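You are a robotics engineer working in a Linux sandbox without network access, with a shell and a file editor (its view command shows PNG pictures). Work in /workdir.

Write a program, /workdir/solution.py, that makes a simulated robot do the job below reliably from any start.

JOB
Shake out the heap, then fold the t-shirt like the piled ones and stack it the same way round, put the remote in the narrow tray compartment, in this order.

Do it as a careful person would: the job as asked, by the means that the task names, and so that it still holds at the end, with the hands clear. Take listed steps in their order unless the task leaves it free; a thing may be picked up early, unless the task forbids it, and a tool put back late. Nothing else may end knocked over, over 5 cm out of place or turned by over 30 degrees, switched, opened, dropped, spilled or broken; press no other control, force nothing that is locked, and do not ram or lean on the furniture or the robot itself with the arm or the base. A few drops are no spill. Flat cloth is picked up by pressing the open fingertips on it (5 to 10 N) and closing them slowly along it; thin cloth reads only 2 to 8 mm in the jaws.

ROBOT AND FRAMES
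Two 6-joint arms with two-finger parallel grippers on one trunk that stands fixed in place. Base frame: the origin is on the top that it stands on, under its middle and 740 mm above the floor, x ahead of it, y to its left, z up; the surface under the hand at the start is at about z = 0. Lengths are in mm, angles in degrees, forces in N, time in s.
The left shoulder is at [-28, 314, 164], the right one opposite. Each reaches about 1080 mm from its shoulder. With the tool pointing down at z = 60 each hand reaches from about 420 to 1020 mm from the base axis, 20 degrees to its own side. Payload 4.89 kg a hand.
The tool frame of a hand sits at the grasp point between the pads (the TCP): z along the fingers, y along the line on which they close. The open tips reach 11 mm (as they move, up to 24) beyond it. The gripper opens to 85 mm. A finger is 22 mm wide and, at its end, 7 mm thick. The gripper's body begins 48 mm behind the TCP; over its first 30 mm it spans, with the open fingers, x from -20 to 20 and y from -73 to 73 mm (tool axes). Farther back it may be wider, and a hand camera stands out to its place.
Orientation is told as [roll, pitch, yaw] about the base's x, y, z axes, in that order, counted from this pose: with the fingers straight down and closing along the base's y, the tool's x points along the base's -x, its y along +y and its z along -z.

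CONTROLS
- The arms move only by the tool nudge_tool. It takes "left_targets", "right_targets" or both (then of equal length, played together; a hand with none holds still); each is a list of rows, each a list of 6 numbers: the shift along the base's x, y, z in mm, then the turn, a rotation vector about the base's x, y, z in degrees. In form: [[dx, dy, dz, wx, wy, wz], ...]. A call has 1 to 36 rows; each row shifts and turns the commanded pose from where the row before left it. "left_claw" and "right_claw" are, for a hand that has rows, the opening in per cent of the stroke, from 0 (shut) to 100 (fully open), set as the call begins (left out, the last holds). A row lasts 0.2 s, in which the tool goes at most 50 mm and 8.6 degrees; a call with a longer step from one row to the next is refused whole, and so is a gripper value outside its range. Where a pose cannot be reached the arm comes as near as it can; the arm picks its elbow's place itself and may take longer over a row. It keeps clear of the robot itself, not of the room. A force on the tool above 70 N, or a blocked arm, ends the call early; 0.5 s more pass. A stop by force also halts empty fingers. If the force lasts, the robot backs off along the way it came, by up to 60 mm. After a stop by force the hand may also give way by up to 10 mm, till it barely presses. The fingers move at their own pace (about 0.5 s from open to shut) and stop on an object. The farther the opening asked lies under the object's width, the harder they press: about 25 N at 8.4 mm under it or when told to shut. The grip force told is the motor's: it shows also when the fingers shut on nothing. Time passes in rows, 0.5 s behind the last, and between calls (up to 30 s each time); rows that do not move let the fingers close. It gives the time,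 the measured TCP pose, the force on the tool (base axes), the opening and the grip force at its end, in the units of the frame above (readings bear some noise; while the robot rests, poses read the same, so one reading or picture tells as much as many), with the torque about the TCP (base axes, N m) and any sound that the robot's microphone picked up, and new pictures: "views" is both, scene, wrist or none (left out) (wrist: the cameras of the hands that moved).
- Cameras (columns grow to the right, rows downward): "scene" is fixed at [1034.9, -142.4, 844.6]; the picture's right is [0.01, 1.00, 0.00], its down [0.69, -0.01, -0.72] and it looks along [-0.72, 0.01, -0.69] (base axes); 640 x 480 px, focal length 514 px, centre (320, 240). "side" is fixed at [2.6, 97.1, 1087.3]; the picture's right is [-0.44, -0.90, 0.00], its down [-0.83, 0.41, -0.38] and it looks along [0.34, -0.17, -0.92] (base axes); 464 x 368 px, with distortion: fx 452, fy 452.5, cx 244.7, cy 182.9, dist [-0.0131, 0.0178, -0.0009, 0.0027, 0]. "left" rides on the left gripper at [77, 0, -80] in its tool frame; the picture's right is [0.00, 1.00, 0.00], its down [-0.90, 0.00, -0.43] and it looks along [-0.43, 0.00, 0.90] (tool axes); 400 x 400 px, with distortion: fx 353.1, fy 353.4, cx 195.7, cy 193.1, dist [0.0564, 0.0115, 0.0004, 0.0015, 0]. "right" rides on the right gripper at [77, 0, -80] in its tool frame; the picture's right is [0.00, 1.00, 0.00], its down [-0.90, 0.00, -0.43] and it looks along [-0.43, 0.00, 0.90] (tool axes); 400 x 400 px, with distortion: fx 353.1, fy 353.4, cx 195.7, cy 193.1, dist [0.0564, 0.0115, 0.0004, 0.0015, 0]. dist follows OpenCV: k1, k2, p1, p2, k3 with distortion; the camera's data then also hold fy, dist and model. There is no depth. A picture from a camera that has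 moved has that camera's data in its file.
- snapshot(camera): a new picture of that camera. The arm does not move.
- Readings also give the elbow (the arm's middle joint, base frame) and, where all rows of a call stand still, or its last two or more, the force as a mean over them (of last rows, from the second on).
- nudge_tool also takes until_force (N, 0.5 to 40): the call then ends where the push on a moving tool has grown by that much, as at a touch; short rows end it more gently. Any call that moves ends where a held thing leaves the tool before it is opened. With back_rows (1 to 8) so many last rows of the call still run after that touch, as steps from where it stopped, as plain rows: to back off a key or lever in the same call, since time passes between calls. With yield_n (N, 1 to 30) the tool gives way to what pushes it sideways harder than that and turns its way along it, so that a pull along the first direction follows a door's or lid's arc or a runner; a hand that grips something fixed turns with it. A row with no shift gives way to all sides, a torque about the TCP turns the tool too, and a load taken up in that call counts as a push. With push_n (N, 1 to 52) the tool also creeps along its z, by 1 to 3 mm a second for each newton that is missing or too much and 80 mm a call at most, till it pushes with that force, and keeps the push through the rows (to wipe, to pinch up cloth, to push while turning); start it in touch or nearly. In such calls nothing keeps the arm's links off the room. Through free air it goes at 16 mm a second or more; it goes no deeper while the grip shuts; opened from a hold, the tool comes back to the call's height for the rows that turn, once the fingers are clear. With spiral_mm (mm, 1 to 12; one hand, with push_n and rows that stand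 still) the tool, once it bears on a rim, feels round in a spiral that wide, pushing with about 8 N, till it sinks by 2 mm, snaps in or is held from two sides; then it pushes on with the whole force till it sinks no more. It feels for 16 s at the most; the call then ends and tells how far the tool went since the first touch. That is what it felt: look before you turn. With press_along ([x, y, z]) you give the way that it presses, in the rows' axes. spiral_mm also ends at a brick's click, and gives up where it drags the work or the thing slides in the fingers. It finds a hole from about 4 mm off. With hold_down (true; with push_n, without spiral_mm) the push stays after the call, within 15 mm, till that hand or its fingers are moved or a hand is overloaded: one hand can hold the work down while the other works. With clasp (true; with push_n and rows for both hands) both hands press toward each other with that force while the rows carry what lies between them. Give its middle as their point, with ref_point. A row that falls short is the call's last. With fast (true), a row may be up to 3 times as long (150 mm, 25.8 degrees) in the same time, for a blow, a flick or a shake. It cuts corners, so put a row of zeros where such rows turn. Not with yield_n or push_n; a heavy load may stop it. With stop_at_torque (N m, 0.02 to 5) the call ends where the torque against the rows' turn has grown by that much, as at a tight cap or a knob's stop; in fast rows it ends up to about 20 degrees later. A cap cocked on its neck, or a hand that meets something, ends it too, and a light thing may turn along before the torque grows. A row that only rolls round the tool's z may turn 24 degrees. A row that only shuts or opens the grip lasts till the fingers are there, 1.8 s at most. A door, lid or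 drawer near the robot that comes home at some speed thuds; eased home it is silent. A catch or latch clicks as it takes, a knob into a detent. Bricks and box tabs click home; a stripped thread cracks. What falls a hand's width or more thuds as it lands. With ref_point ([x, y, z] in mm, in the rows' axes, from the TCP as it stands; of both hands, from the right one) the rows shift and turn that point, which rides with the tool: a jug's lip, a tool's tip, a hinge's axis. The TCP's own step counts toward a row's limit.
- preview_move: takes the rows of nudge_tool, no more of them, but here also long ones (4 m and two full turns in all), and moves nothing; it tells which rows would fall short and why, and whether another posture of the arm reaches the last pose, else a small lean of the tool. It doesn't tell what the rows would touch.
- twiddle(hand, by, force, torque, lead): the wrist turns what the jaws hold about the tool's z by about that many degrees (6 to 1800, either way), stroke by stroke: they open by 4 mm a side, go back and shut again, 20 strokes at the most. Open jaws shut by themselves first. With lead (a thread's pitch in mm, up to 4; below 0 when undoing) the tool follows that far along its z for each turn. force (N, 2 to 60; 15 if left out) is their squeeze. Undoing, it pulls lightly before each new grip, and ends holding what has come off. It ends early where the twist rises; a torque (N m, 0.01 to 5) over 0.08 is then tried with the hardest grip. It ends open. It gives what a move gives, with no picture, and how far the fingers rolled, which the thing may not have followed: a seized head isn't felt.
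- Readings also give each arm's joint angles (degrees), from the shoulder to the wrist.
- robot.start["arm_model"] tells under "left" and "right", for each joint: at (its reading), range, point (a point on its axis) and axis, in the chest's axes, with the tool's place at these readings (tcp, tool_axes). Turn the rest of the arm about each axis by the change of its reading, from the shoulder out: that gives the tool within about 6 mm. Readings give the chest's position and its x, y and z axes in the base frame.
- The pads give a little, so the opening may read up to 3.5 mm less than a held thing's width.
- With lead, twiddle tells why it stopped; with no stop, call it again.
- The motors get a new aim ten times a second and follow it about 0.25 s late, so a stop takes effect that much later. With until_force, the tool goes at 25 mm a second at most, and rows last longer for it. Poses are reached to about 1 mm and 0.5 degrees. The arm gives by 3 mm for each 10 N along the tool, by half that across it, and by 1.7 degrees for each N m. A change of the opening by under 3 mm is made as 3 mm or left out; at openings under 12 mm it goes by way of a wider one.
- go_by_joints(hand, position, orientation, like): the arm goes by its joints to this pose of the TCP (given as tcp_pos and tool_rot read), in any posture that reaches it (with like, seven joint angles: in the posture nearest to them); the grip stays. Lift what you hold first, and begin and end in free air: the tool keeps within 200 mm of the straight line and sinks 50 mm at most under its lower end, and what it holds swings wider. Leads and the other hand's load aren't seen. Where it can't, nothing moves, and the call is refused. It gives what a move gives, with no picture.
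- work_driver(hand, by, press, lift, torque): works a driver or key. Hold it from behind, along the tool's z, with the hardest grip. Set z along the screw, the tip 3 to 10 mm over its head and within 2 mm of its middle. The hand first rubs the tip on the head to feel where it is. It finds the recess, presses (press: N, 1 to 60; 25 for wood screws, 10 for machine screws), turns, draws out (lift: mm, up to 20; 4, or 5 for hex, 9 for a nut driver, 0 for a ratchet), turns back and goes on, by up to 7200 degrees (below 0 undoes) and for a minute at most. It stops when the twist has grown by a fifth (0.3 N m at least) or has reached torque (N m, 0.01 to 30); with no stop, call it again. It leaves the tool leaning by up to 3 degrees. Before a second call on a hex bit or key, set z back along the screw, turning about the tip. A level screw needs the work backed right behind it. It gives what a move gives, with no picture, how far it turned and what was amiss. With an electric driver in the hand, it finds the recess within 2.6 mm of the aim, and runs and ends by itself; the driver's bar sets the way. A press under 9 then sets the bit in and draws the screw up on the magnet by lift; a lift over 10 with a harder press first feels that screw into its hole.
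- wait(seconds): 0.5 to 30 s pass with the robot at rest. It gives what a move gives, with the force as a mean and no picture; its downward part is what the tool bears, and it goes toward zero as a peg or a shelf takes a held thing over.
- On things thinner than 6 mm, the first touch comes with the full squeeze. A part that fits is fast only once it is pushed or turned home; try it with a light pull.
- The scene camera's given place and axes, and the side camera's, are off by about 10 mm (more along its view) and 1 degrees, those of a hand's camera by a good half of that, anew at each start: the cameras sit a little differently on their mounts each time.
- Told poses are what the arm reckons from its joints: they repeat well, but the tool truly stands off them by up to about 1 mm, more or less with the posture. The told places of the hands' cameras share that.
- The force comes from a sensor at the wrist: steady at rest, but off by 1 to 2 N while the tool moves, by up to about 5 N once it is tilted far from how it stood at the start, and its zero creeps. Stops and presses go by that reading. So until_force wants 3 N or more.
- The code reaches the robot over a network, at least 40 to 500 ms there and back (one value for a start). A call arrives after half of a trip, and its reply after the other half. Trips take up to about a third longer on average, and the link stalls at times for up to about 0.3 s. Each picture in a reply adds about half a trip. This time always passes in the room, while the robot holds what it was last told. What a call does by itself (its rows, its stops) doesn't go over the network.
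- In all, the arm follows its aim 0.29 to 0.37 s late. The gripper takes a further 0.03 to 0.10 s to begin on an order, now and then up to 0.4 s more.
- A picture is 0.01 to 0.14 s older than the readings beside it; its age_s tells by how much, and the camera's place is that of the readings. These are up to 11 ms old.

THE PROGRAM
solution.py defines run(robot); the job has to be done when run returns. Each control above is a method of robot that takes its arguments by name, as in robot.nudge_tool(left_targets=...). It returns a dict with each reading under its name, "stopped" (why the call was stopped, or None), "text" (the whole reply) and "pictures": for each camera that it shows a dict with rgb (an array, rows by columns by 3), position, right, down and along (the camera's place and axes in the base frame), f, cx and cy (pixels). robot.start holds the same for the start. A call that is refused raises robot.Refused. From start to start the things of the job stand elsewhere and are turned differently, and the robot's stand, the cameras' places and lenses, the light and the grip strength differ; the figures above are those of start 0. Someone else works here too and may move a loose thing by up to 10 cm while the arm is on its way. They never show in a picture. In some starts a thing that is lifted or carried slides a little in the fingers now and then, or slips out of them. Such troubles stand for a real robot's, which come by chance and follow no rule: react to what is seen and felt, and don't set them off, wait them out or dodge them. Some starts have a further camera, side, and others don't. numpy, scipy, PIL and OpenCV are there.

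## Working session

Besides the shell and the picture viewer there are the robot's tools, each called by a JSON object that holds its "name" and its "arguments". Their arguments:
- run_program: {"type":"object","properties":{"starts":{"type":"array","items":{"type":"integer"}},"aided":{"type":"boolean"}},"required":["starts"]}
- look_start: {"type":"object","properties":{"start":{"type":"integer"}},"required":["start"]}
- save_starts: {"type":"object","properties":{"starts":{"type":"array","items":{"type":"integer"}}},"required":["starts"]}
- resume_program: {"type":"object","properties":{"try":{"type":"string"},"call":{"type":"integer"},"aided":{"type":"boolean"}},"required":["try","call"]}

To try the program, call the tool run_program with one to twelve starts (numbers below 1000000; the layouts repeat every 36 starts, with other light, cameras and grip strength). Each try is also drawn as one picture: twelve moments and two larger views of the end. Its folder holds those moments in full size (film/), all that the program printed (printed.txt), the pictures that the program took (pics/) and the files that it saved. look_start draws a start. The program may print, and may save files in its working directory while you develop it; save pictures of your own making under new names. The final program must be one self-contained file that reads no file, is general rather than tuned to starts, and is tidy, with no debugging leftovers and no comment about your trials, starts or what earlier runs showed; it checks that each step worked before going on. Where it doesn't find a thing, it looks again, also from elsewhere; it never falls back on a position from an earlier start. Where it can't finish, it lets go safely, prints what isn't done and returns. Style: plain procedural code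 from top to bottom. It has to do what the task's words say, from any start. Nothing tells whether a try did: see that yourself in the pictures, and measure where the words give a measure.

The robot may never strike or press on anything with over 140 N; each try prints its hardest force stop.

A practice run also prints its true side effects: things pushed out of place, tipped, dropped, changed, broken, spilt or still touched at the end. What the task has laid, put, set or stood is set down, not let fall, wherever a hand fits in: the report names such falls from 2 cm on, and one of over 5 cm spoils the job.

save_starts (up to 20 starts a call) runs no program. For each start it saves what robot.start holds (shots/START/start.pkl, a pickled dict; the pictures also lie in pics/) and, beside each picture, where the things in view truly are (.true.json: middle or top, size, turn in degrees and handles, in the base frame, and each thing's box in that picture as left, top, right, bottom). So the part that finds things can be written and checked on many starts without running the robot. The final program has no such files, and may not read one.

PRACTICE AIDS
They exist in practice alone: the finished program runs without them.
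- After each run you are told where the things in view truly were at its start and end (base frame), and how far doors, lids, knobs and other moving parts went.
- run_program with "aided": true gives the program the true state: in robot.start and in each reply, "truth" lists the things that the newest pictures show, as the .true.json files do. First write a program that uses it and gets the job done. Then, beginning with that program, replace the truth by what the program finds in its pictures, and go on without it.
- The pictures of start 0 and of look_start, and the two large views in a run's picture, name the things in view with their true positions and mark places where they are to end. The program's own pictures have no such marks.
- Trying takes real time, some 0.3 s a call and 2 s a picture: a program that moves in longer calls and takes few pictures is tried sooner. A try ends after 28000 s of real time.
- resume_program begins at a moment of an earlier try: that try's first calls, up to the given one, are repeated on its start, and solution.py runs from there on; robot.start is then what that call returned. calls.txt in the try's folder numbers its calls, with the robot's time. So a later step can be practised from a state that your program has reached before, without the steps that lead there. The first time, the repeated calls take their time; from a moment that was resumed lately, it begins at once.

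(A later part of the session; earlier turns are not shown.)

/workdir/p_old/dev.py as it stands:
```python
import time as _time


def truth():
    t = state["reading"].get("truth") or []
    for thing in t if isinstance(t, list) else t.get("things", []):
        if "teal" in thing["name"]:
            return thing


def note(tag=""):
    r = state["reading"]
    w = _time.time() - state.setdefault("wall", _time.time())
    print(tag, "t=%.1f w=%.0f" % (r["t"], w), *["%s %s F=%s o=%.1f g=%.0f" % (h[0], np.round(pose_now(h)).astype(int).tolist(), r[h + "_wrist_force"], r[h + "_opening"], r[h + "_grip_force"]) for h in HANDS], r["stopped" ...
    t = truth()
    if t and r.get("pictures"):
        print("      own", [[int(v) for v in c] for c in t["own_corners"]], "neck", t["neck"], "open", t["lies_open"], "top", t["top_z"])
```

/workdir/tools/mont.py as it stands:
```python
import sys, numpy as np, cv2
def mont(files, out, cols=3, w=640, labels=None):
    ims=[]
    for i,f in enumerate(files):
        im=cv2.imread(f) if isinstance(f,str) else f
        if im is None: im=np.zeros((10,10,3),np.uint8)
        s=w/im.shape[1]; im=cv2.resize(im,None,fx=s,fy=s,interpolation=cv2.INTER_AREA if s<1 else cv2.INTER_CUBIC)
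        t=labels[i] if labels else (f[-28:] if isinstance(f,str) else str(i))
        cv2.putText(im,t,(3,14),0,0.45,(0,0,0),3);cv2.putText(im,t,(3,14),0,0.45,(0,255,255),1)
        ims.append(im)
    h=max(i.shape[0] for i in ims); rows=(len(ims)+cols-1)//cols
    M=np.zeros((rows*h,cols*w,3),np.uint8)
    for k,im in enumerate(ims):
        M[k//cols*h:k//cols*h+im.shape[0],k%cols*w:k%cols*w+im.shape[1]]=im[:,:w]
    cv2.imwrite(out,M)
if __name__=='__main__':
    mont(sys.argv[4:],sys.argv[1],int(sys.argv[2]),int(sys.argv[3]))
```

```bash
cd /workdir && cat p/60_shirt.py
```

```text
# ---------------------------------------------------------------- shaking the shirt out

MOST_HOLDS, MOST_STACKINGS = 36, 4
LAY_Y = -172.0
LAY_END = {"hem": (170.0, 0.0), "hem and sleeve": (200.0, -20.0), "sleeve and hem": (200.0, 20.0),
           "corners": (200.0, 0.0), "ends": (225.0, 0.0)}


def free_strip():
    """The y at which the remote ends and the y at which the tray begins."""
    return box_corners(state["remote"], REMOTE_SIZE)[:, 1].max(), box_corners(state["tray"], TRAY_SIZE)[:, 1].min()


def lay_line():
    """The y along which the middle of the shirt is laid."""
    return min(LAY_Y, free_strip()[1] - SPAN / 2 - 18)


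def shake_and_trail(way_up):
    """Lifts the shirt in the right hand, shakes it, and lays it out in a line across the table."""
    yaw = pose_now("right")[3]
    move({"right": way_up + [pose_at((400, -250), 520, yaw)]})
    state["last hold"] = None
    shake(["right"])
    end = (330, min(20, free_strip()[1] - 50))
    move({"right": [pose_at((275, -500), 490, yaw), pose_at((290, -290), 250, yaw), pose_at(end, 12, yaw)]})
    release(["right"])


def lift_and_trail(shirt):
    """Takes the shirt up by its outermost tip, shakes it and trails it out."""
    cells = pinchable(shirt)
    middle = shirt["cells"].mean(0)
    best = np.inf, None
    for angle in range(0, 360, 30):
        spot = corner_spot(cells, cells @ heading(angle))
        for turn in (0, -40, 40, 90):
            spots = {"right": (spot, bearing(spot - middle) + turn, 20.0)}
            cost = 2 * pinch_poses(spots)[1] + abs(turn) / 6 - np.linalg.norm(spot - middle) + 0.3 * spot[1]
            if cost < best[0]:
                best = cost, spots
    if pinch(best[1]):
        here = pose_now("right")
        shake_and_trail([pose_at((here[:2] + middle) / 2, 220, here[3])])


def hang_line(kind, width):
    """The y at which the middle between the hands hangs, clear of the tray."""
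    return min(lay_line() + LAY_END[kind][1], free_strip()[1] - width / 2 - 40)


def lifting(kind, starts=None):
    """The paths that take the shirt up from a two-handed hold until it hangs square to the table."""
    middle, angle, width, _ = hold_now(starts)
    aloft = np.array([450, hang_line(kind, width)])
    return carrying([(0.8 * middle + 0.2 * aloft, 180, angle + (90 - angle) * 0.1),
                     (0.3 * middle + 0.7 * aloft, 430, angle + (90 - angle) * 0.55), (aloft, 450, 90)],
                    width - 12, starts=starts)


def choose_hold(shirt):
    """The two-handed hold that promises most and suits the arms, or None."""
    rated = []
    for left, right, kind, more in possible_holds(shirt):
        angle = 90 + wrapped(bearing(left - right) - 90)
        if abs(angle - 90) < 125 and np.linalg.norm(left - right) > 230:
            spots = {"left": (left, angle, angle - 90), "right": (right, angle, angle - 90)}
            poses, cost = pinch_poses(spots)
            failures = sum(np.abs(np.r_[left, right] - failed).max() < 25 for failed in state["failed holds"])
            rated.append((cost + 20 * more + 25 * failures + ((angle - 90) / 70) ** 2, spots, kind, poses))
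    for cost, spots, kind, poses in sorted(rated, key=lambda each: each[0])[:4]:
        if cost < 130 and room_for(lifting(kind, poses)).min() > 18:
            return spots, kind
    return None


def shake_and_lay(spots, kind):
    """Takes the shirt up in both hands, shakes it, and draws it flat over the table's front edge."""
    state["failed holds"].append(np.r_[spots["left"][0], spots["right"][0]])
    if not pinch(spots):
        return
    state["last hold"] = None
    follow(lifting(kind))
    check_hold(HANDS)
    pull_taut(50 if kind == "hem" else min(150, 548 - hold_now()[2]))
    shake(HANDS)
    end, y = LAY_END[kind][0], hang_line(kind, hold_now()[2])
    carry([((x, y), z, 90) for x, z in ((600, 405), (560, 305), (end + 200, 146), (end + 55, 22), (end, 7))])
    release(HANDS, 30.0, (-10, 0))
    state.update({"last hold": kind, "failed holds": []})


def shake_out():
    """Works the shirt open until it lies flat and face down. Gives the last look at it and its frame."""
    kinds = []
    while True:
        shirt = look_at_shirt()
        if free_strip()[0] > lay_line() - SPAN / 2 - 12:
            park_remote()
            shirt = look_at_shirt()
        frame = ready_to_fold(shirt, max(0, kinds.count("hem") - 1)) if state["last hold"] == "hem" else None
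        if frame is not None:
            return shirt, frame
        state["holds left"] -= 1
        if state["holds left"] < 0:
            raise Setback("the shirt would not lie flat")
        hold = choose_hold(shirt)
        if hold is None or kinds[-3:] + [hold[1]] == ["corners"] * 4:
            kinds.append("tip")
            lift_and_trail(shirt)
        else:
            kinds.append(hold[1])
            shake_and_lay(*hold)


# ---------------------------------------------------------------- folding and stacking
# A fold comes out nearer to the hands' goal than a mirror line would: the allowances make up for that.
# The strip is folded a little narrower at the hem, so that the hem half hides under the collar half.

SIDE_ALLOWANCE, END_ALLOWANCE = (0.0, 18.0), 11.0


def swing_over(ends, height):
    """Takes each hand on an arc to its end pose; height is the arc's height as a part of its radius."""
    ways = {}
    for hand, end in ends.items():
        here = pose_now(hand)
        radius = np.linalg.norm((end - here)[:2]) / 2
        ways[hand] = [pose_at(here[:2] + (end - here)[:2] * (1 - np.cos(angle)) / 2,
                              here[2] + (end - here)[2] * angle / np.pi + max(40, height * radius) * np.sin(angle), here[3])
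                      for angle in np.radians([45, 80, 115, 150])] + [end]
    move(ways, step=36)
    check_hold(ends)


def fold_side(shirt, frame, side, crease):
    """Folds one side of the shirt, with its sleeve, over onto its back. The crease is that far from its axis."""
    for attempt in range(3):
        if attempt:
            shirt = look_at_shirt()
            frame = collar_frame(find_collar(shirt, frame), frame[2])
        cells = pinchable(shirt)
        spots = hem_spot(cells, frame, side), sleeve_spot(cells, frame, side)
        choices = [{"left": (spots[k], frame[2] + 90), "right": (spots[1 - k], frame[2] + 90)} for k in (0, 1)]
        if pinch(min(choices, key=lambda each: pinch_poses(each)[1])):
            break
    else:
        raise Setback("the side of the shirt could not be pinched")
    ends = {}
    for hand in HANDS:
        here = pose_now(hand)
        u, v = local(here[:2], frame)
        mirror = crease + np.interp(u, (10, 320), SIDE_ALLOWANCE)
        ends[hand] = pose_at(placed((u, 2 * side * mirror - v), frame), 11, here[3])
    swing_over(ends, 0.8)
    release(HANDS, 22.0, -side * 30 * heading(frame[2] + 90))


def fold_sides(shirt, frame):
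    """Folds the flat shirt into a strip as wide as the pile. Gives a look at the strip and its frame."""
    half = state["pile size"][1] / 2
    fold_side(shirt, frame, 1, half)
    shirt = look_at_shirt()
    frame = along_creases(shirt, frame, (1,))
    first = edge_line(shirt, frame, 1)[1]
    if abs(first - half) > 26:
        raise Setback("the first side did not fold where it should")
    fold_side(shirt, frame, -1, half + 0.3 * (half - first))
    shirt = look_at_shirt(10.0)
    frame = along_creases(shirt, frame, (1, -1))
    left, right = (edge_line(shirt, frame, side, 200, 375).mean() for side in (1, -1))
    if abs(left + right - 2 * half) > 30 or abs(left - right) > 36:
        raise Setback("the second side did not fold where it should")
    return shirt, frame


def end_spots(shirt, frame, inset):
    """Two places to pinch at the end opposite the collar, so far inside that end."""
    u, v = local(shirt["cells"], frame).T
    across = v[u < u.min() + 70]
    spots = {}
    for hand in HANDS:
        aside = (across.max() + across.min()) / 2 + SIDE[hand] * max(55, np.ptp(across) / 2 - 24)
        spots[hand] = placed((np.min(u, where=np.abs(v - aside) < 8, initial=u.min() + 70) + inset, aside), frame)
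    return spots


def pinch_end(shirt, frame, inset, width):
    """Pinches the folded shirt with both hands at the end opposite its collar."""
    for attempt in range(3):
        spots = end_spots(look_at_shirt(10.0) if attempt else shirt, frame, inset)
        if pinch({hand: (spots[hand], frame[2], frame[2] - SIDE[hand] * 90) for hand in HANDS}, width):
            return
    raise Setback("the end of the shirt could not be pinched")


def fold_across(shirt, frame):
    """Folds the hem end of the strip over toward the collar."""
    pinch_end(shirt, frame, 13, PINCH_OPENING)
    mirror = LENGTH - state["pile size"][0] - END_ALLOWANCE
    ends = {}
    for hand in HANDS:
        here = pose_now(hand)
        u, v = local(here[:2], frame)
        lean = placed((45, SIDE[hand] * 18), frame) - frame[:2]
        ends[hand] = pose_at(placed((2 * mirror - u, v), frame), 28, here[3], lean)
    swing_over(ends, 0.8)
    rest(HANDS, dict.fromkeys(HANDS, 22.0))
    move({hand: [shifted(pose_now(hand), 30 * heading(frame[2]), 2)] for hand in HANDS})
    release(HANDS, 22.0, 25 * heading(frame[2]))


def folded_frame(shirt, frame):
    """The frame and the length of the folded shirt, if that has about the size of those on the pile."""
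    for _ in range(2):
        left, right = (edge_line(shirt, frame, side, 215, 375) for side in (1, -1))
        frame = collar_frame(find_collar(shirt, frame), frame[2] + np.degrees(np.arctan(np.diff(left - right)[0] / 320)))
    size = np.ptp(local(shirt["outline"], frame), axis=0)
    if np.abs(size - state["pile size"]).max() > 26:
        raise Setback("the folded shirt has not the size of those on the pile")
    return frame, size[0]


def laying_on_pile(length, starts=None):
    """The paths that lay the hanging shirt on the pile. The hands lean back, so that the fold comes down flat."""
    pile = state["pile"]
    _, _, width, yaws = hold_now(starts)
    begin, end = 12 - length / 2, length / 2 - 22
    ways = {}
    for hand, aside in (("left", 10), ("right", -25)):
        leans = [FREE, FREE] + [placed((lean, aside), pile) - pile[:2] for lean in (39, 52)]
        stations = (begin, length + 37), (begin + 97, length - 60), (end - 32, 100), (end, 62)
        ways[hand] = [pose_at(placed((u, SIDE[hand] * width / 2), pile), z, yaws[hand] + pile[2] + 90, lean)
                      for (u, z), lean in zip(stations, leans)]
    return plan(ways, 34, starts=starts)


def stack(frame):
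    """Lifts the folded shirt by its fold and lays it on the pile, collar first, so that it turns face up."""
    find_pile()
    pile = state["pile"]
    shirt = look_at_shirt(12.0)
    frame, length = folded_frame(shirt, frame)
    pinch_end(shirt, frame, 14, 46.0)
    middle, angle, width, _ = hold_now()
    ahead = heading(frame[2])
    state["near pile"] = True
    carry([(middle + 50 * ahead, 126, angle), (middle + 130 * ahead, 226, angle), (middle + 130 * ahead + (0, 30), 310, angle),
           (placed((20, -120), pile), 320, pile[2] + 90), (placed((12 - length / 2, 0), pile), 315, pile[2] + 90)], width + 4)
    follow(laying_on_pile(length))
    rest(HANDS, dict.fromkeys(HANDS, 24.0))
    move({hand: [shifted(pose_now(hand), 36 * heading(pile[2]), 8)] for hand in HANDS}, step=20)
    release(HANDS, 24.0, 10 * heading(pile[2]))


def stack_flaw():
    """The worst flaw of the shirt on the pile, as a part of what is allowed. Flaws are: reaching beyond
    the pile, an edge that bulges, a print off the middle, and print that is hidden in wrinkles."""
    (cells, printed), _ = search(pile_views(), stack_in, "pile")
    if not len(printed):
        return np.inf
    u, v = cells.T
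    edges = [[np.max(across, where=np.abs(along - mark) < 4, initial=0) for mark in np.linspace(-half, half, 20)]
             for across, along, half in ((v, u, 80), (-v, u, 80), (u, v, 60))]
    return max((np.abs(cells) - state["pile size"] / 2).max() / 20,
               (np.max(edges, axis=1) - np.percentile(edges, 25, axis=1)).max() / 14,
               np.abs(printed.mean(0) - (10, -4)).max() / 24,
               (1 - len(printed) / len(state["print"])) / 0.22)


def take_off_pile():
    """Takes a shirt that lies badly on the pile back to the table."""
    for spot in ((-50, 0), (50, 0), (0, -55), (0, 55)):
        (cells, printed), _ = search(pile_views(), stack_in, "pile")
        same_print = len(printed) and np.abs(printed.mean(0) - state["print"].mean(0)).max() < 8
        if same_print and (np.abs(cells) - state["pile size"] / 2).max() < 8:
            break
        travel({"left": PARKED["left"]})
        if pinch({"right": (placed(spot, state["pile"]), state["pile"][2] + 90, 20.0)}, 50.0, PILE_TOP):
            here = pose_now("right")
            shake_and_trail([pose_at(here, 300, here[3]), pose_at((400, 100), 520, here[3])])
            break
    state["near pile"] = False


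def do_shirt():
    """Shakes out, folds and stacks the shirt, and begins anew where it comes to lie badly on the pile."""
    while True:
        if state["near pile"]:
            take_off_pile()
        shirt, frame = shake_out()
        state["last hold"] = None
        shirt, frame = fold_sides(shirt, frame)
        fold_across(shirt, frame)
        stack(frame)
        state["flaws"].append(stack_flaw())
        if state["flaws"][-1] < 0.9 + 0.12 * len(state["flaws"]):
            return
        if len(state["flaws"]) == MOST_STACKINGS:
            print("Not done: the shirt does not lie neatly on the pile")
            return
```

```bash
cd /workdir && cat p/70_remote.py p/80_run.py p/dev.py
```

```text
# ---------------------------------------------------------------- the remote

def view_of(xy, height=VIEW_HEIGHT):
    return "left" if xy[1] > 0 else "right", xy, height


def find_remote():
    """Looks for the remote, then closer at it. Gives its frame."""
    known = [view_of(np.minimum(state["remote"][:2] + (30, 0), 460))] if "remote" in state else []
    cells, _ = search(known + VIEWS["right"] + VIEWS["left"], remote_in, "remote")
    picture = take_picture(*view_of(cells.mean(0) + (10, 0), 390))
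    closer = None if picture is None else remote_in(picture)
    state["remote"] = box_around(cells if closer is None else closer)[0]
    return state["remote"]


def holds_remote():
    return state["shut"]["right"] and abs(opening("right") - REMOTE_SIZE[1]) < 7


def set_remote_down():
    here = pose_now("right")
    press_down({"right": pose_at(here, 3, here[3], here[4:])}, 4.0)
    rest(["right"], {"right": REMOTE_SIZE[1] + 7})
    move({"right": [shifted(pose_now("right"), z=130)]})


def move_remote(remote, goal):
    """Grips the remote by its sides, carries it low to the frame goal, and sets it down."""
    yaw = goal[2] + wrapped(remote[2] - goal[2], 180)
    on_tray = beyond_box(box_corners(remote, REMOTE_SIZE), state["tray"], TRAY_SIZE).min() < 0
    grip = pose_at(remote, 14 if on_tray else 10, yaw, (0, 0))
    travel({"right": shifted(grip, z=45), "left": PARKED["left"]}, {"right": 62.0})
    press_down({"right": grip}, 6.0)
    rest(["right"], {"right": 0.0}, rows=2)
    if not holds_remote():
        release(["right"], 62.0)
        return
    before = placed((-min(215, np.linalg.norm((goal - remote)[:2]) / 2), 0), goal)
    heights = [46 if beyond_box(xy, state["tray"], TRAY_SIZE) < 85 else 22 for xy in (remote[:2], before, goal[:2])]
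    way = [pose_at(remote, heights[0], yaw, (0, 0)), pose_at(before, max(heights[:2]), goal[2], (0, 0))]
    move({"right": way + [pose_at(xy, max(heights), goal[2], (0, 0)) for xy in (before, goal)]}, step=36)
    if not holds_remote():
        raise Setback("the remote slipped out of the hand")
    set_remote_down()
    state["remote"] = goal


def park_remote():
    """Makes room for the shirt."""
    move_remote(find_remote(), np.array([430.0, -570.0, 90.0]))
    find_remote()


def put_remote_away():
    for _ in range(6):
        find_tray()
        remote, compartment = find_remote(), state["compartment"]
        if beyond_box(box_corners(remote, REMOTE_SIZE), compartment, COMPARTMENT_SIZE).max() < 3:
            return
        goal = compartment[:2] + 1.5 * unit(compartment[:2] - state["tray"][:2])
        move_remote(remote, np.r_[goal, (compartment[2] + 90) % 180])
    raise Setback("the remote would not go into its compartment")


# ---------------------------------------------------------------- the job

def let_go():
    """Lays down whatever the hands hold and takes them clear."""
    try:
        holding = [hand for hand in HANDS if holds(hand)]
        if holds_remote():
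            set_remote_down()
        elif any(pose_now(hand)[2] > 70 for hand in holding):
            poses = {hand: pose_now(hand) for hand in holding}
            if len(holding) == 1:
                other = HANDS[holding[0] == "left"]
                travel({other: PARKED[other]})
            shift = (340, -170) - np.mean([pose[:2] for pose in poses.values()], axis=0)
            move({hand: [pose_at(pose[:2] + shift, z, pose[3]) for z in (max(pose[2], 300), 30)] for hand, pose in poses.items()})
    except Setback as setback:
        print("Could not lay the load down first:", setback)
    rest(HANDS, {hand: max(30.0, opening(hand) + 7) for hand in HANDS})
    play({hand: np.linspace(pose_now(hand), shifted(pose_now(hand), z=60 * (pose_now(hand)[2] < 200)), 3)[1:] for hand in HANDS})


def prepare():
    for hand in HANDS:
        calibrate(hand)
    find_remote()
    find_pile()


def run(robot):
    state.update({"robot": robot, "reading": robot.start, "shut": dict.fromkeys(HANDS, False), "holds left": MOST_HOLDS,
                  "last hold": None, "failed holds": [], "near pile": False, "flaws": [],
                  "mount": {hand: np.zeros(6) for hand in HANDS}})
    steps = [(prepare, "finding the things"), (do_shirt, "folding and stacking the shirt"),
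             (put_remote_away, "putting the remote in the tray")]
    setbacks = 0
    while steps and setbacks < 12 and state["holds left"] >= 0:
        try:
            steps[0][0]()
            steps.pop(0)
        except (Setback, robot.Refused) as setback:
            print("Setback in %s: %s" % (steps[0][1], setback))
            setbacks += 1
            let_go()
    try:
        travel(PARKED)
    except (Setback, robot.Refused) as setback:
        print("The hands stay where they are:", setback)
    print("Not done: " + ", ".join(name for _, name in steps) if steps else "Done.")


# ==== development logging
import sys as _sys, time as _time, pickle as _pickle, traceback as _tb
_wall = _time.time()
_n = [0]
MOST_HOLDS, MOST_STACKINGS = 14, 2
_print = print
_log = open("log.txt", "w")


def print(*a, **k):
    _print(*a, file=_log, flush=True, **k)
    if str(a[0]).startswith(("Setback", "Done", "Not done", "Could", "The hands", "RESULT")):
        _print(*a, **k)


def _truth(name="teal"):
    t = state["reading"].get("truth") or []
    return [x for x in (t if isinstance(t, list) else t.get("things", [])) if name in x["name"]]


def _r(a):
    return np.round(np.asarray(a, float), 0).astype(int).tolist()


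def _note(tag):
    r = state["reading"]
    print("  %-14s c=%d t=%.0f w=%.0f" % (tag, _n[0], r["t"], _time.time() - _wall), *["%s %s F=%s o=%.1f g=%.0f" % (h[0], _r(pose_now(h)), _r(r[h + "_wrist_force"]), r[h + "_opening"], r[h + "_grip_force"]) for h in HANDS], (r.get("stopped") or "")[:40], sep=" | ")


def _wrap(name, after=None, before=None):
    inner = globals()[name]

    def outer(*a, **k):
        if before:
            before(*a, **k)
        out = inner(*a, **k)
        if after:
            after(out, *a, **k)
        return out
    globals()[name] = outer


def _after_look(shirt, *a):
    k = state["looks"] = state.get("looks", 0) + 1
    t = _truth()
    _note("LOOK %d" % k)
    if t:
        print("      own", _r(t[0]["own_corners"]), "neck", _r(t[0]["neck"]), "open", t[0]["lies_open"], "top", t[0]["top_z"])
    print("      area %d print %d" % (len(shirt["cells"]) * 4, shirt["print"]))
    _pickle.dump({"picture": state["last picture"], "truth": t, "call": _n[0], "t": state["reading"]["t"], "state": {k: v for k, v in state.items() if k not in ("robot", "reading", "last picture")}}, open("look%02d.pkl" % k, "wb"))


def _after_tray(out):
    k = state["trays"] = state.get("trays", 0) + 1
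    print("   TRAY c=%d pile" % _n[0], np.round(out[0], 1), np.round(out[1]), "tray", np.round(state["tray"], 1), "comp", np.round(state["compartment"], 1))
    print("      true", [(x["name"][:6], x.get("centre", x.get("top")), x.get("yaw")) for n in ("folded", "tray") for x in _truth(n)], [(x["centre"], x["corners"], x["neck"]) for x in _truth() if x["centre"][1] > 120])
    _pickle.dump({"picture": state["last picture"], "truth": _truth(""), "state": {k: v for k, v in state.items() if k not in ("robot", "reading", "last picture")}}, open("tray%02d.pkl" % k, "wb"))


def _count(robot):
    class Counted:
        Refused = robot.Refused
        start = robot.start

        def nudge_tool(self, **k):
            _n[0] += 1
            return robot.nudge_tool(**k)

        def snapshot(self, **k):
            _n[0] += 1
            return robot.snapshot(**k)
    return Counted()


_wrap("take_picture", lambda p, *a, **k: state.__setitem__("last picture", p))
_wrap("look_at_shirt", _after_look)
_wrap("find_tray", _after_tray)
_wrap("find_remote", lambda out: print("   REMOTE", np.round(out, 1), [(x["centre"], x["yaw"]) for x in _truth("remote")]))
_wrap("least_squares", lambda fit, f, *a, **k: print("      calib n=%d max %.1f" % (len(k["args"][0]), np.abs(fit.fun).max()), np.round(fit.fun[:-6] * 0.7, 1)) if f is landmark_misfits else None)
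_wrap("calibrate", lambda out, hand: (print("   MOUNT", hand, np.round(state["mount"][hand], 2)), _note("calibrated")))
_wrap("pinch", lambda ok, spots, *a: _note("pinch %s" % ok))
_wrap("pull_taut", lambda out, most: _note("taut %.0f" % hold_now()[2]), lambda most: _note("slack %.0f" % hold_now()[2]))
_wrap("release", None, lambda *a, **k: _note("release"))
_wrap("find_hem", lambda out, s: state.__setitem__("hem", (np.round(out[0]), round(float(out[1]), 2))))
_neck = lambda f: [_r(local(np.array(t["neck"][:2]), f)) for t in _truth()[:1]]
_wrap("along_seams", lambda f, s, *a: print("      SEAMS", np.round(f, 1), "misfit %.1f" % np.percentile(cKDTree(s["outline"]).query(placed(EDGES, f))[0], 88), "hem", [_r(local(hem_spot(pinchable(s), f, q), f)) for q in (1, -1)], "sleeves", [_r(sleeve_reach(s, f, q)) for q in (1, -1)], "neck", _neck(f)))
_wrap("along_creases", lambda f, s, _, sides: print("      CREASES", np.round(f, 1), [_r(edge_line(s, f, q)) for q in sides], "end", _r(local(s["outline"], f)[:, 0].min()), "neck", _neck(f)))
_wrap("folded_frame", lambda o, s, *a: [print("      BUNDLE", np.round(f, 1), "size", _r(np.ptp(local(s["outline"], f), axis=0)), [_r(edge_line(s, f, q, 215, 375)) for q in (1, -1)], "neck", _neck(f)) for f in o[:1]])


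def _after_flaw(out):
    k = state["stacks"] = state.get("stacks", 0) + 1
    cells, printed = stack_in(state["last picture"])
    print("RESULT flaw %.2f c=%d" % (out, _n[0]), "over", _r(np.r_[-cells.min(0), cells.max(0)] - np.tile(state["pile size"], 2) / 2), "print", len(printed), "of", len(state["print"]), "at", _r(printed.mean(0)) if len(printed) else None,
          [("corners", _r(local(np.array(x["corners"])[:, :2], state["pile"])), "neck", _r(local(np.array(x["neck"][:2]), state["pile"])), x["top_z"]) for x in _truth()])
    _pickle.dump({"picture": state["last picture"], "truth": _truth(""), "state": {k: v for k, v in state.items() if k not in ("robot", "reading", "last picture")}}, open("stack%02d.pkl" % k, "wb"))


_wrap("stack_flaw", _after_flaw)
_wrap("take_off_pile", None, lambda: _note("TAKE OFF"))
_wrap("choose_hold", lambda out, s: print("      hem", state["hem"], "HOLD", out and (out[1], _r(out[0]["left"][0]), _r(out[0]["right"][0]))))
_wrap("fold_side", None, lambda s, f, side, *a: print("   FOLD SIDE", side))
_wrap("set_remote_down", None, lambda: _note("remote down"))
_wrap("let_go", None, lambda: (_note("let go"), print("      " + " < ".join(f.name for f in _tb.extract_tb(_sys.exc_info()[2])[::-1] if f.name != "outer"))))
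_run = run


def run(robot):
    _run(_count(robot))
    _note("end")
```

```bash
cd /workdir && for d in runs/020_start*; do echo "== $d"; grep -oE "hem \(array\([^)]*\), [0-9.]+\) HOLD (\('[a-z ]+'|None)|Setback.*|FOLD SIDE 1|print [0-9]+$" $d/log.txt | sed -E 's/hem \(array\(\[([^]]*)\]\), ([0-9.]+)\) HOLD/[\1] \2/' | tr '\n' ';' | sed 's/  */ /g'; echo; done
```

```text
== runs/020_start24
print 0;[ 352., -112., -124.] 0.58 None;print 0;[ 368., -236., -180.] 0.77 ('ends';print 0;[ 484., -136., -156.] 0.8 ('corners';print 0;[ 484., -212., -180.] 1.0 ('hem and sleeve';print 4704;[332., 16., -78.] 1.0 ('hem and sleeve';print 0;[268., -64., -94.] 0.72 ('corners';print 4244;[316., 20., -84.] 1.0 ('hem and sleeve';print 0;[284., -28., -74.] 0.84 ('corners';print 4712;[296., 4., -84.] 1.0 ('hem and sleeve';print 0;[288., -20., -78.] 0.9 ('hem';print 0;[ 156., -176., -4.] 0.88 ('sleeve and hem';print 0;[ 328., -332., 82.] 0.99 ('hem';print 0;FOLD SIDE 1;print 0;print 0;print 0;
== runs/020_start25
print 0;[ 260., -184., 40.] 0.58 None;print 12;[ 388., -272., 176.] 0.77 ('ends';print 0;[ 416., -136., -160.] 0.79 ('corners';print 0;[ 460., -156., -172.] 1.0 ('hem and sleeve';print 112;[336., -16., -78.] 1.0 ('hem';print 5536;[ 148., -176., -4.] 1.0 ('hem and sleeve';print 0;[288., 12., -78.] 0.99 ('hem';print 0;[ 168., -168., 0.] 1.0 ('sleeve and hem';print 0;[ 328., -360., 82.] 1.0 ('hem';Setback in folding and stacking the shirt: the arms have no room for a move;print 0;[ 328., -360., 82.] 1.0 ('sleeve and hem';print 0;[ 344., -352., 82.] 1.0 ('hem';print 0;FOLD SIDE 1;print 0;print 0;print 0;
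== runs/020_start26
print 0;[ 344., -120., -124.] 0.58 None;print 0;[ 232., -124., -12.] 0.82 ('ends';print 0;[ 504., -124., -180.] 0.98 ('hem and sleeve';print 0;[336., -16., -78.] 1.0 ('hem';print 0;FOLD SIDE 1;print 0;print 0;print 0;
== runs/020_start27
print 0;[ 436., -212., -140.] 0.57 None;print 960;[ 228., -136., -24.] 0.77 ('ends';print 3504;[ 396., -80., -144.] 0.84 ('corners';print 0;[ 324., -368., 84.] 0.96 ('hem';Setback in folding and stacking the shirt: the arms have no room for a move;print 0;[ 324., -368., 84.] 0.96 ('sleeve and hem';print 0;[ 340., -356., 82.] 0.98 ('hem';print 0;FOLD SIDE 1;print 0;print 0;print 0;print 580;[ 404., -164., -176.] 0.78 None;print 0;[ 372., -224., -176.] 0.84 ('ends';Setback in folding and stacking the shirt: a move fell short: out of reach;print 0;[ 372., -224., -176.] 0.84 None;print 4700;[ 360., -264., 160.] 0.76 ('ends';print 812;[ 332., -40., -132.] 0.81 ('corners';print 0;[ 316., -364., 88.] 0.96 ('hem';print 0;FOLD SIDE 1;print 0;print 0;print 0;Setback in folding and stacking the shirt: the folded shirt has not the size of those on the pile;print 0;[488., -64., -80.] 0.63 None;print 0;[208., -88., -28.] 0.86 None;print 568;Setback in folding and stacking the shirt: the shirt would not lie flat;
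== runs/020_start28
print 0;[ 360., -276., 56.] 0.58 None;print 0;[ 376., -252., -180.] 0.79 ('ends';print 0;[ 476., -160., -156.] 0.81 ('corners';print 2824;[ 504., -184., 172.] 1.0 ('sleeve and hem';print 0;[ 300., -384., 78.] 0.96 ('hem';Setback in folding and stacking the shirt: a move fell short: out of reach;print 0;[ 300., -384., 78.] 0.96 ('sleeve and hem';print 0;[ 316., -372., 74.] 0.93 ('hem';print 0;FOLD SIDE 1;print 0;print 0;print 0;
== runs/020_start29
print 8;print 0;[ 344., -116., -124.] 0.57 None;print 0;[ 232., -124., -12.] 0.83 ('ends';print 0;[ 512., -172., -180.] 1.0 ('hem and sleeve';print 0;[332., 4., -78.] 1.0 ('hem';print 0;FOLD SIDE 1;print 0;print 0;print 0;
== runs/020_start30
print 0;[ 436., -208., -140.] 0.58 None;print 20;[ 228., -144., -20.] 0.75 ('ends';print 1184;[ 368., -60., -136.] 0.82 ('corners';print 0;[ 300., -384., 80.] 0.85 ('corners';print 568;[ 472., -248., 160.] 1.0 ('sleeve and hem';print 0;[ 288., -340., 78.] 1.0 ('hem';Setback in folding and stacking the shirt: the arms have no room for a move;print 0;[ 288., -340., 78.] 1.0 ('sleeve and hem';print 0;[ 344., -348., 82.] 1.0 ('hem';print 0;FOLD SIDE 1;print 0;print 0;print 0;
== runs/020_start31
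print 0;[ 352., -112., -124.] 0.58 None;print 528;[ 372., -256., 176.] 0.76 ('ends';print 0;[ 472., -108., -152.] 0.81 ('corners';print 0;[ 472., -188., -180.] 1.0 ('hem and sleeve';print 5180;[328., 24., -74.] 1.0 ('hem and sleeve';print 0;[316., -72., -94.] 0.75 ('corners';print 5076;[296., 28., -76.] 0.94 ('hem and sleeve';print 0;[276., -32., -70.] 0.82 ('corners';print 4232;[ 452., -364., 120.] 0.9 ('sleeve and hem';print 0;[ 312., -368., 86.] 0.79 ('corners';print 4676;[300., 20., -84.] 1.0 ('hem and sleeve';print 0;[296., -20., -78.] 0.75 ('corners';print 4140;[288., -4., -84.] 1.0 ('hem and sleeve';print 0;[276., -24., -86.] 0.75 ('corners';print 3592;Setback in folding and stacking the shirt: the shirt would not lie flat;
== runs/020_start32
print 0;[ 260., -184., 40.] 0.58 None;print 0;[ 376., -272., 176.] 0.76 ('ends';print 0;[ 432., -148., -156.] 0.8 ('corners';print 0;[ 464., -184., -176.] 1.0 ('hem and sleeve';print 32;[332., -16., -86.] 0.95 ('hem';print 5404;[ 144., -188., 0.] 1.0 ('hem and sleeve';print 0;[280., 0., -70.] 0.86 ('corners';print 5176;[ 444., -376., 116.] 0.9 ('sleeve and hem';print 0;[ 388., -368., 106.] 0.8 ('corners';print 5292;[288., 24., -72.] 0.89 ('hem and sleeve';print 0;[308., -32., -82.] 0.79 ('corners';print 4428;[ 448., -344., 128.] 0.89 ('sleeve and hem';print 0;[ 316., -360., 86.] 0.79 ('corners';print 4264;[284., 0., -84.] 0.98 ('hem and sleeve';print 0;Setback in folding and stacking the shirt: the shirt would not lie flat;
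== runs/020_start33
print 0;[ 436., -212., -140.] 0.57 None;print 0;[ 220., -136., -24.] 0.78 ('ends';print 1192;[ 388., -36., -140.] 0.79 ('corners';print 0;[ 324., -300., 88.] 0.91 ('corners';print 0;[ 304., -312., 140.] 0.82 None;print 748;[ 396., -120., -172.] 0.79 ('ends';print 3400;[ 356., 0., -112.] 0.92 ('hem and sleeve';print 0;[276., 16., -70.] 0.89 ('hem';print 0;FOLD SIDE 1;print 0;print 0;print 0;
== runs/020_start34
print 0;[ 344., -120., -124.] 0.57 None;print 0;[ 400., -128., -164.] 0.85 ('ends';print 0;[ 496., -108., -176.] 0.99 ('hem and sleeve';print 0;[344., -32., -82.] 1.0 ('hem';print 0;FOLD SIDE 1;print 0;print 0;print 0;
== runs/020_start35
print 0;[ 352., -112., -124.] 0.58 None;print 1568;[ 372., -244., -180.] 0.8 ('ends';print 3720;[ 520., -172., -180.] 1.0 ('sleeve and hem';print 0;[ 316., -340., 82.] 0.99 ('hem';Setback in folding and stacking the shirt: the arms have no room for a move;print 0;[ 316., -340., 82.] 0.98 ('sleeve and hem';print 0;[ 340., -356., 82.] 1.0 ('hem';print 0;FOLD SIDE 1;print 0;print 0;print 0;
```

```bash
cd /workdir && cat tools/hist.py tools/looks.py tools/sub.py tools/mock.py | head -220
```

```text
# transitions: for every look, state summary by truth, and the hold that followed
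import sys,glob,pickle,re,numpy as np; sys.path.insert(0,'/workdir/tools')
from looks import S
def shirt_of(d):
    S['state'].update(d['state']); S['take_picture']=lambda *a:d['picture']
    return S['look_at_shirt']()
def looks(r):
    f=r+'/log.txt'
    try: txt=open(f).read()
    except: txt=open(r+'/printed.txt').read()
    parts=re.split(r'  LOOK (\d+) ',txt)[1:]
    for k,body in zip(parts[::2],parts[1::2]):
        m=re.search(r"HOLD (None|\('([a-z ]+)', (\[.*?\]), (\[.*?\]))",body)
        yield int(k),(m and (m.group(2) or 'tip')),(m and m.group(2) and (np.array(eval(m.group(3)),float),np.array(eval(m.group(4)),float))),body
if __name__=='__main__':
  for r in sys.argv[1:]:
    for k,kind,sp,body in looks(r):
        if not kind: continue
        d=pickle.load(open(r+'/look%02d.pkl'%k,'rb')); sh=shirt_of(d); t=d['truth'][0]
        S['state']['last hold']=None
        fr,lk=S['find_hem'](sh); c=np.array(t['own_corners'])[:,:2]
        m=sh['cells'].mean(0); a=c[1]-c[0]; b=m-c[0]; face='up' if a[0]*b[1]-a[1]*b[0]<0 else 'dn'
        flip=sp and S['ends_face_down'](sh,*sp)[1]
        if lk>0.87: print(r[5:],k,kind,'flip' if flip else '', 'lk %.2f ang %d'%(lk,fr[2]),'len %d'%S['local'](sh['cells'],fr)[:,0].max(),'hemw %d'%np.linalg.norm(a),'hem err %d'%np.linalg.norm(c[:2].mean(0)-fr[:2]),'print',int(sh['print']),face)
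# looks.py out w run_dirs... : one row of rectified looks per run
import sys, pickle, glob, numpy as np, cv2
sys.path.insert(0,'/workdir/tools')
from mont import mont
src=''.join(open(f).read() for f in sorted(glob.glob('/workdir/p/[1-8]0_*.py')))
S={}; exec(src,S)
def rect(d,z=4,x0=60,x1=620,y0=-520,y1=160,s=1.0):
    S['state'].update(d['state'])
    g=np.stack(np.meshgrid(np.arange(x0,x1,s),np.arange(y0,y1,s),indexing='ij'),-1)
    im=np.nan_to_num(S['colours_at'](d['picture'],g,z))
    im=(255*(np.clip(im,0,255)/255)**0.75).astype(np.uint8)[...,::-1].copy()
    P=lambda p:(int((p[1]-y0)/s),int((p[0]-x0)/s))
    for t in d['truth'][:1]:
        if 'own_corners' in t:
            for i,c in enumerate(t['own_corners']): cv2.circle(im,P(c),7,[(0,0,255),(0,160,255),(255,0,255),(255,0,0)][i],-1)
            cv2.circle(im,P(t['neck']),7,(0,255,255),-1)
    return im
if __name__=='__main__':
    out,w,cols=sys.argv[1],int(sys.argv[2]),int(sys.argv[3])
    ims=[];lab=[]
    for r in sys.argv[4:]:
        fs=sorted(glob.glob(r+'/look*.pkl')) if not r.endswith('.pkl') else [r]
        for f in fs:
            ims.append(rect(pickle.load(open(f,'rb'))));lab.append(f.split('runs/')[-1].replace('_start','s').replace('/look',' L').replace('.pkl',''))
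        if not r.endswith('.pkl'):
            while len(ims)%cols: ims.append(np.zeros_like(ims[0]));lab.append('')
    mont(ims,out,cols,w,lab)
def sub(f,*pairs):
    s=open(f).read()
    for a,b in zip(pairs[::2],pairs[1::2]):
        assert s.count(a)==1,(f,a,s.count(a))
        s=s.replace(a,b)
    open(f,'w').write(s)
def between(f,a,b,new):
    s=open(f).read(); i=s.index(a); j=s.index(b,i) if b else len(s)
    open(f,'w').write(s[:i]+new+s[j:])
"""Mock run: kinematic robot + pictures composed from saved views."""
import sys,os,time; sys.path.insert(0,'/workdir/tools')
import dry, geo, numpy as np, cv2
from scipy.spatial.transform import Rotation
G=dry.G
def sample(p,P):
    uv=np.nan_to_num(geo.project(p,P),nan=-9).astype(np.float32)
    return cv2.remap(p['rgb'],uv[...,0],uv[...,1],cv2.INTER_LINEAR)
R='/workdir/runs/'
TR=geo.load(R+'003_start0/pics/001_left.png'); RE=geo.load(R+'012_start0/pics/103_right.png')
class Mock(dry.Robot):
    def __init__(s,start,states):
        s.states=[__import__('pickle').load(open(R+f,'rb'))['picture'] for f in states]; s.k=0; s.rem=np.array([0.,0,0]); s.mount={'left':np.array([3,-4,2,.4,-.3,.5]),'right':np.array([-4,3,-3,-.5,.4,.3])}; s.grip=None
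        super().__init__(start,lim=20)
    def render(s,h):
        _,_,p,Rt=G['arm_chain'](h,s.q[h])
        ax=Rt@np.array([[0,1,0],[-0.9026,0,-0.4305],[-0.4305,0,0.9026]]).T; pos=p+Rt@[77,0,-80]
        pic=dict(position=pos,right=ax[:,0],down=ax[:,1],along=ax[:,2],f=353.,fy=353.,cx=200.,cy=200.,dist=np.zeros(5))
        m=s.mount[h]; pos=pos+ax@m[:3]; ax=ax@Rotation.from_rotvec(m[3:],degrees=True).as_matrix()
        c,r=np.meshgrid(np.arange(400),np.arange(400)); d=np.dstack([(c-200)/353,(r-200)/353,np.ones((400,400))])@ax.T
        at=lambda z: pos+d*((z-pos[2])/d[...,2:])
        im=np.zeros((400,400,3),np.uint8)+np.uint8([175,148,118]); im[at(0)[...,0]>550]=60
        P=at(24); t=sample(TR,P); k=(abs(P[...,0]-339)<190)&(abs(P[...,1]-265)<135); im[k]=t[k]
        teal=lambda t:(t[...,1].astype(float)-t[...,0])/(t[...,1].astype(float)+t[...,0]+20)>.1
        def fill(k):
            cs=cv2.findContours(k.astype(np.uint8),0,1)[0]
            return cv2.drawContours(np.zeros((400,400),np.uint8),[max(cs,key=cv2.contourArea)],-1,1,-1)>0 if cs else k
        t=sample(TR,at(46)); k=fill(teal(t)); im[k]=t[k]
        P=at(12.5); P0=P.copy(); a=np.radians(-s.rem[2]); c0=np.array([447,-530.])
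        P0[...,:2]=(P[...,:2]-c0-s.rem[:2])@np.array([[np.cos(a),np.sin(a)],[-np.sin(a),np.cos(a)]])+c0
        t=sample(RE,P0); k=fill(t[...,2]<.45*t[...,0]); im[k]=t[k]
        if s.k<len(s.states):
            P=at(4); t=sample(s.states[s.k],P); k=fill(teal(t)&(P[...,1]<120)&(t[...,2]<1.3*t[...,1])); im[k]=t[k]
        pic['rgb']=im; return pic
    def nudge_tool(s,**a):
        r=super().nudge_tool(**a); p=np.array(r['right_tcp_pos'])
        if a.get('right_claw')==0 and np.linalg.norm(p[:2]-[447,-530]-s.rem[:2])<15 and p[2]<45: s.grip=(p,r['right_tool_rot'][2],s.rem.copy())
        elif a.get('right_claw'): s.grip=None
        if s.grip: r['right_opening']=39.; s.rem=s.grip[2]+np.r_[(p-s.grip[0])[:2],r['right_tool_rot'][2]-s.grip[1]]
        r['pictures']={h:s.render(h) for h in('left','right') if a.get('views') and a.get(h+'_targets')}
        return r
if __name__=='__main__':
    os.makedirs('/tmp/mock',exist_ok=True); os.chdir('/tmp/mock')
    M={}; exec(compile(open('/workdir/solution.py').read(),'solution','exec'),M)
    r=Mock(int(sys.argv[1]),['013_start%s.pkl'%f for f in sys.argv[2:] or ['0/look01','0/look03','0/look05','2/look06','2/look06','2/look07','2/look08','2/look09']])
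    inner=M['release']
    def rel(*a,**k): inner(*a,**k); r.k+=1
    M['release']=rel
    M['run'](r)
```

```bash
cd /workdir && python3 tools/looks.py /tmp/l.png 190 10 runs/020_start24 runs/020_start31 runs/020_start32 runs/020_start25
```

```text
(no output)
```

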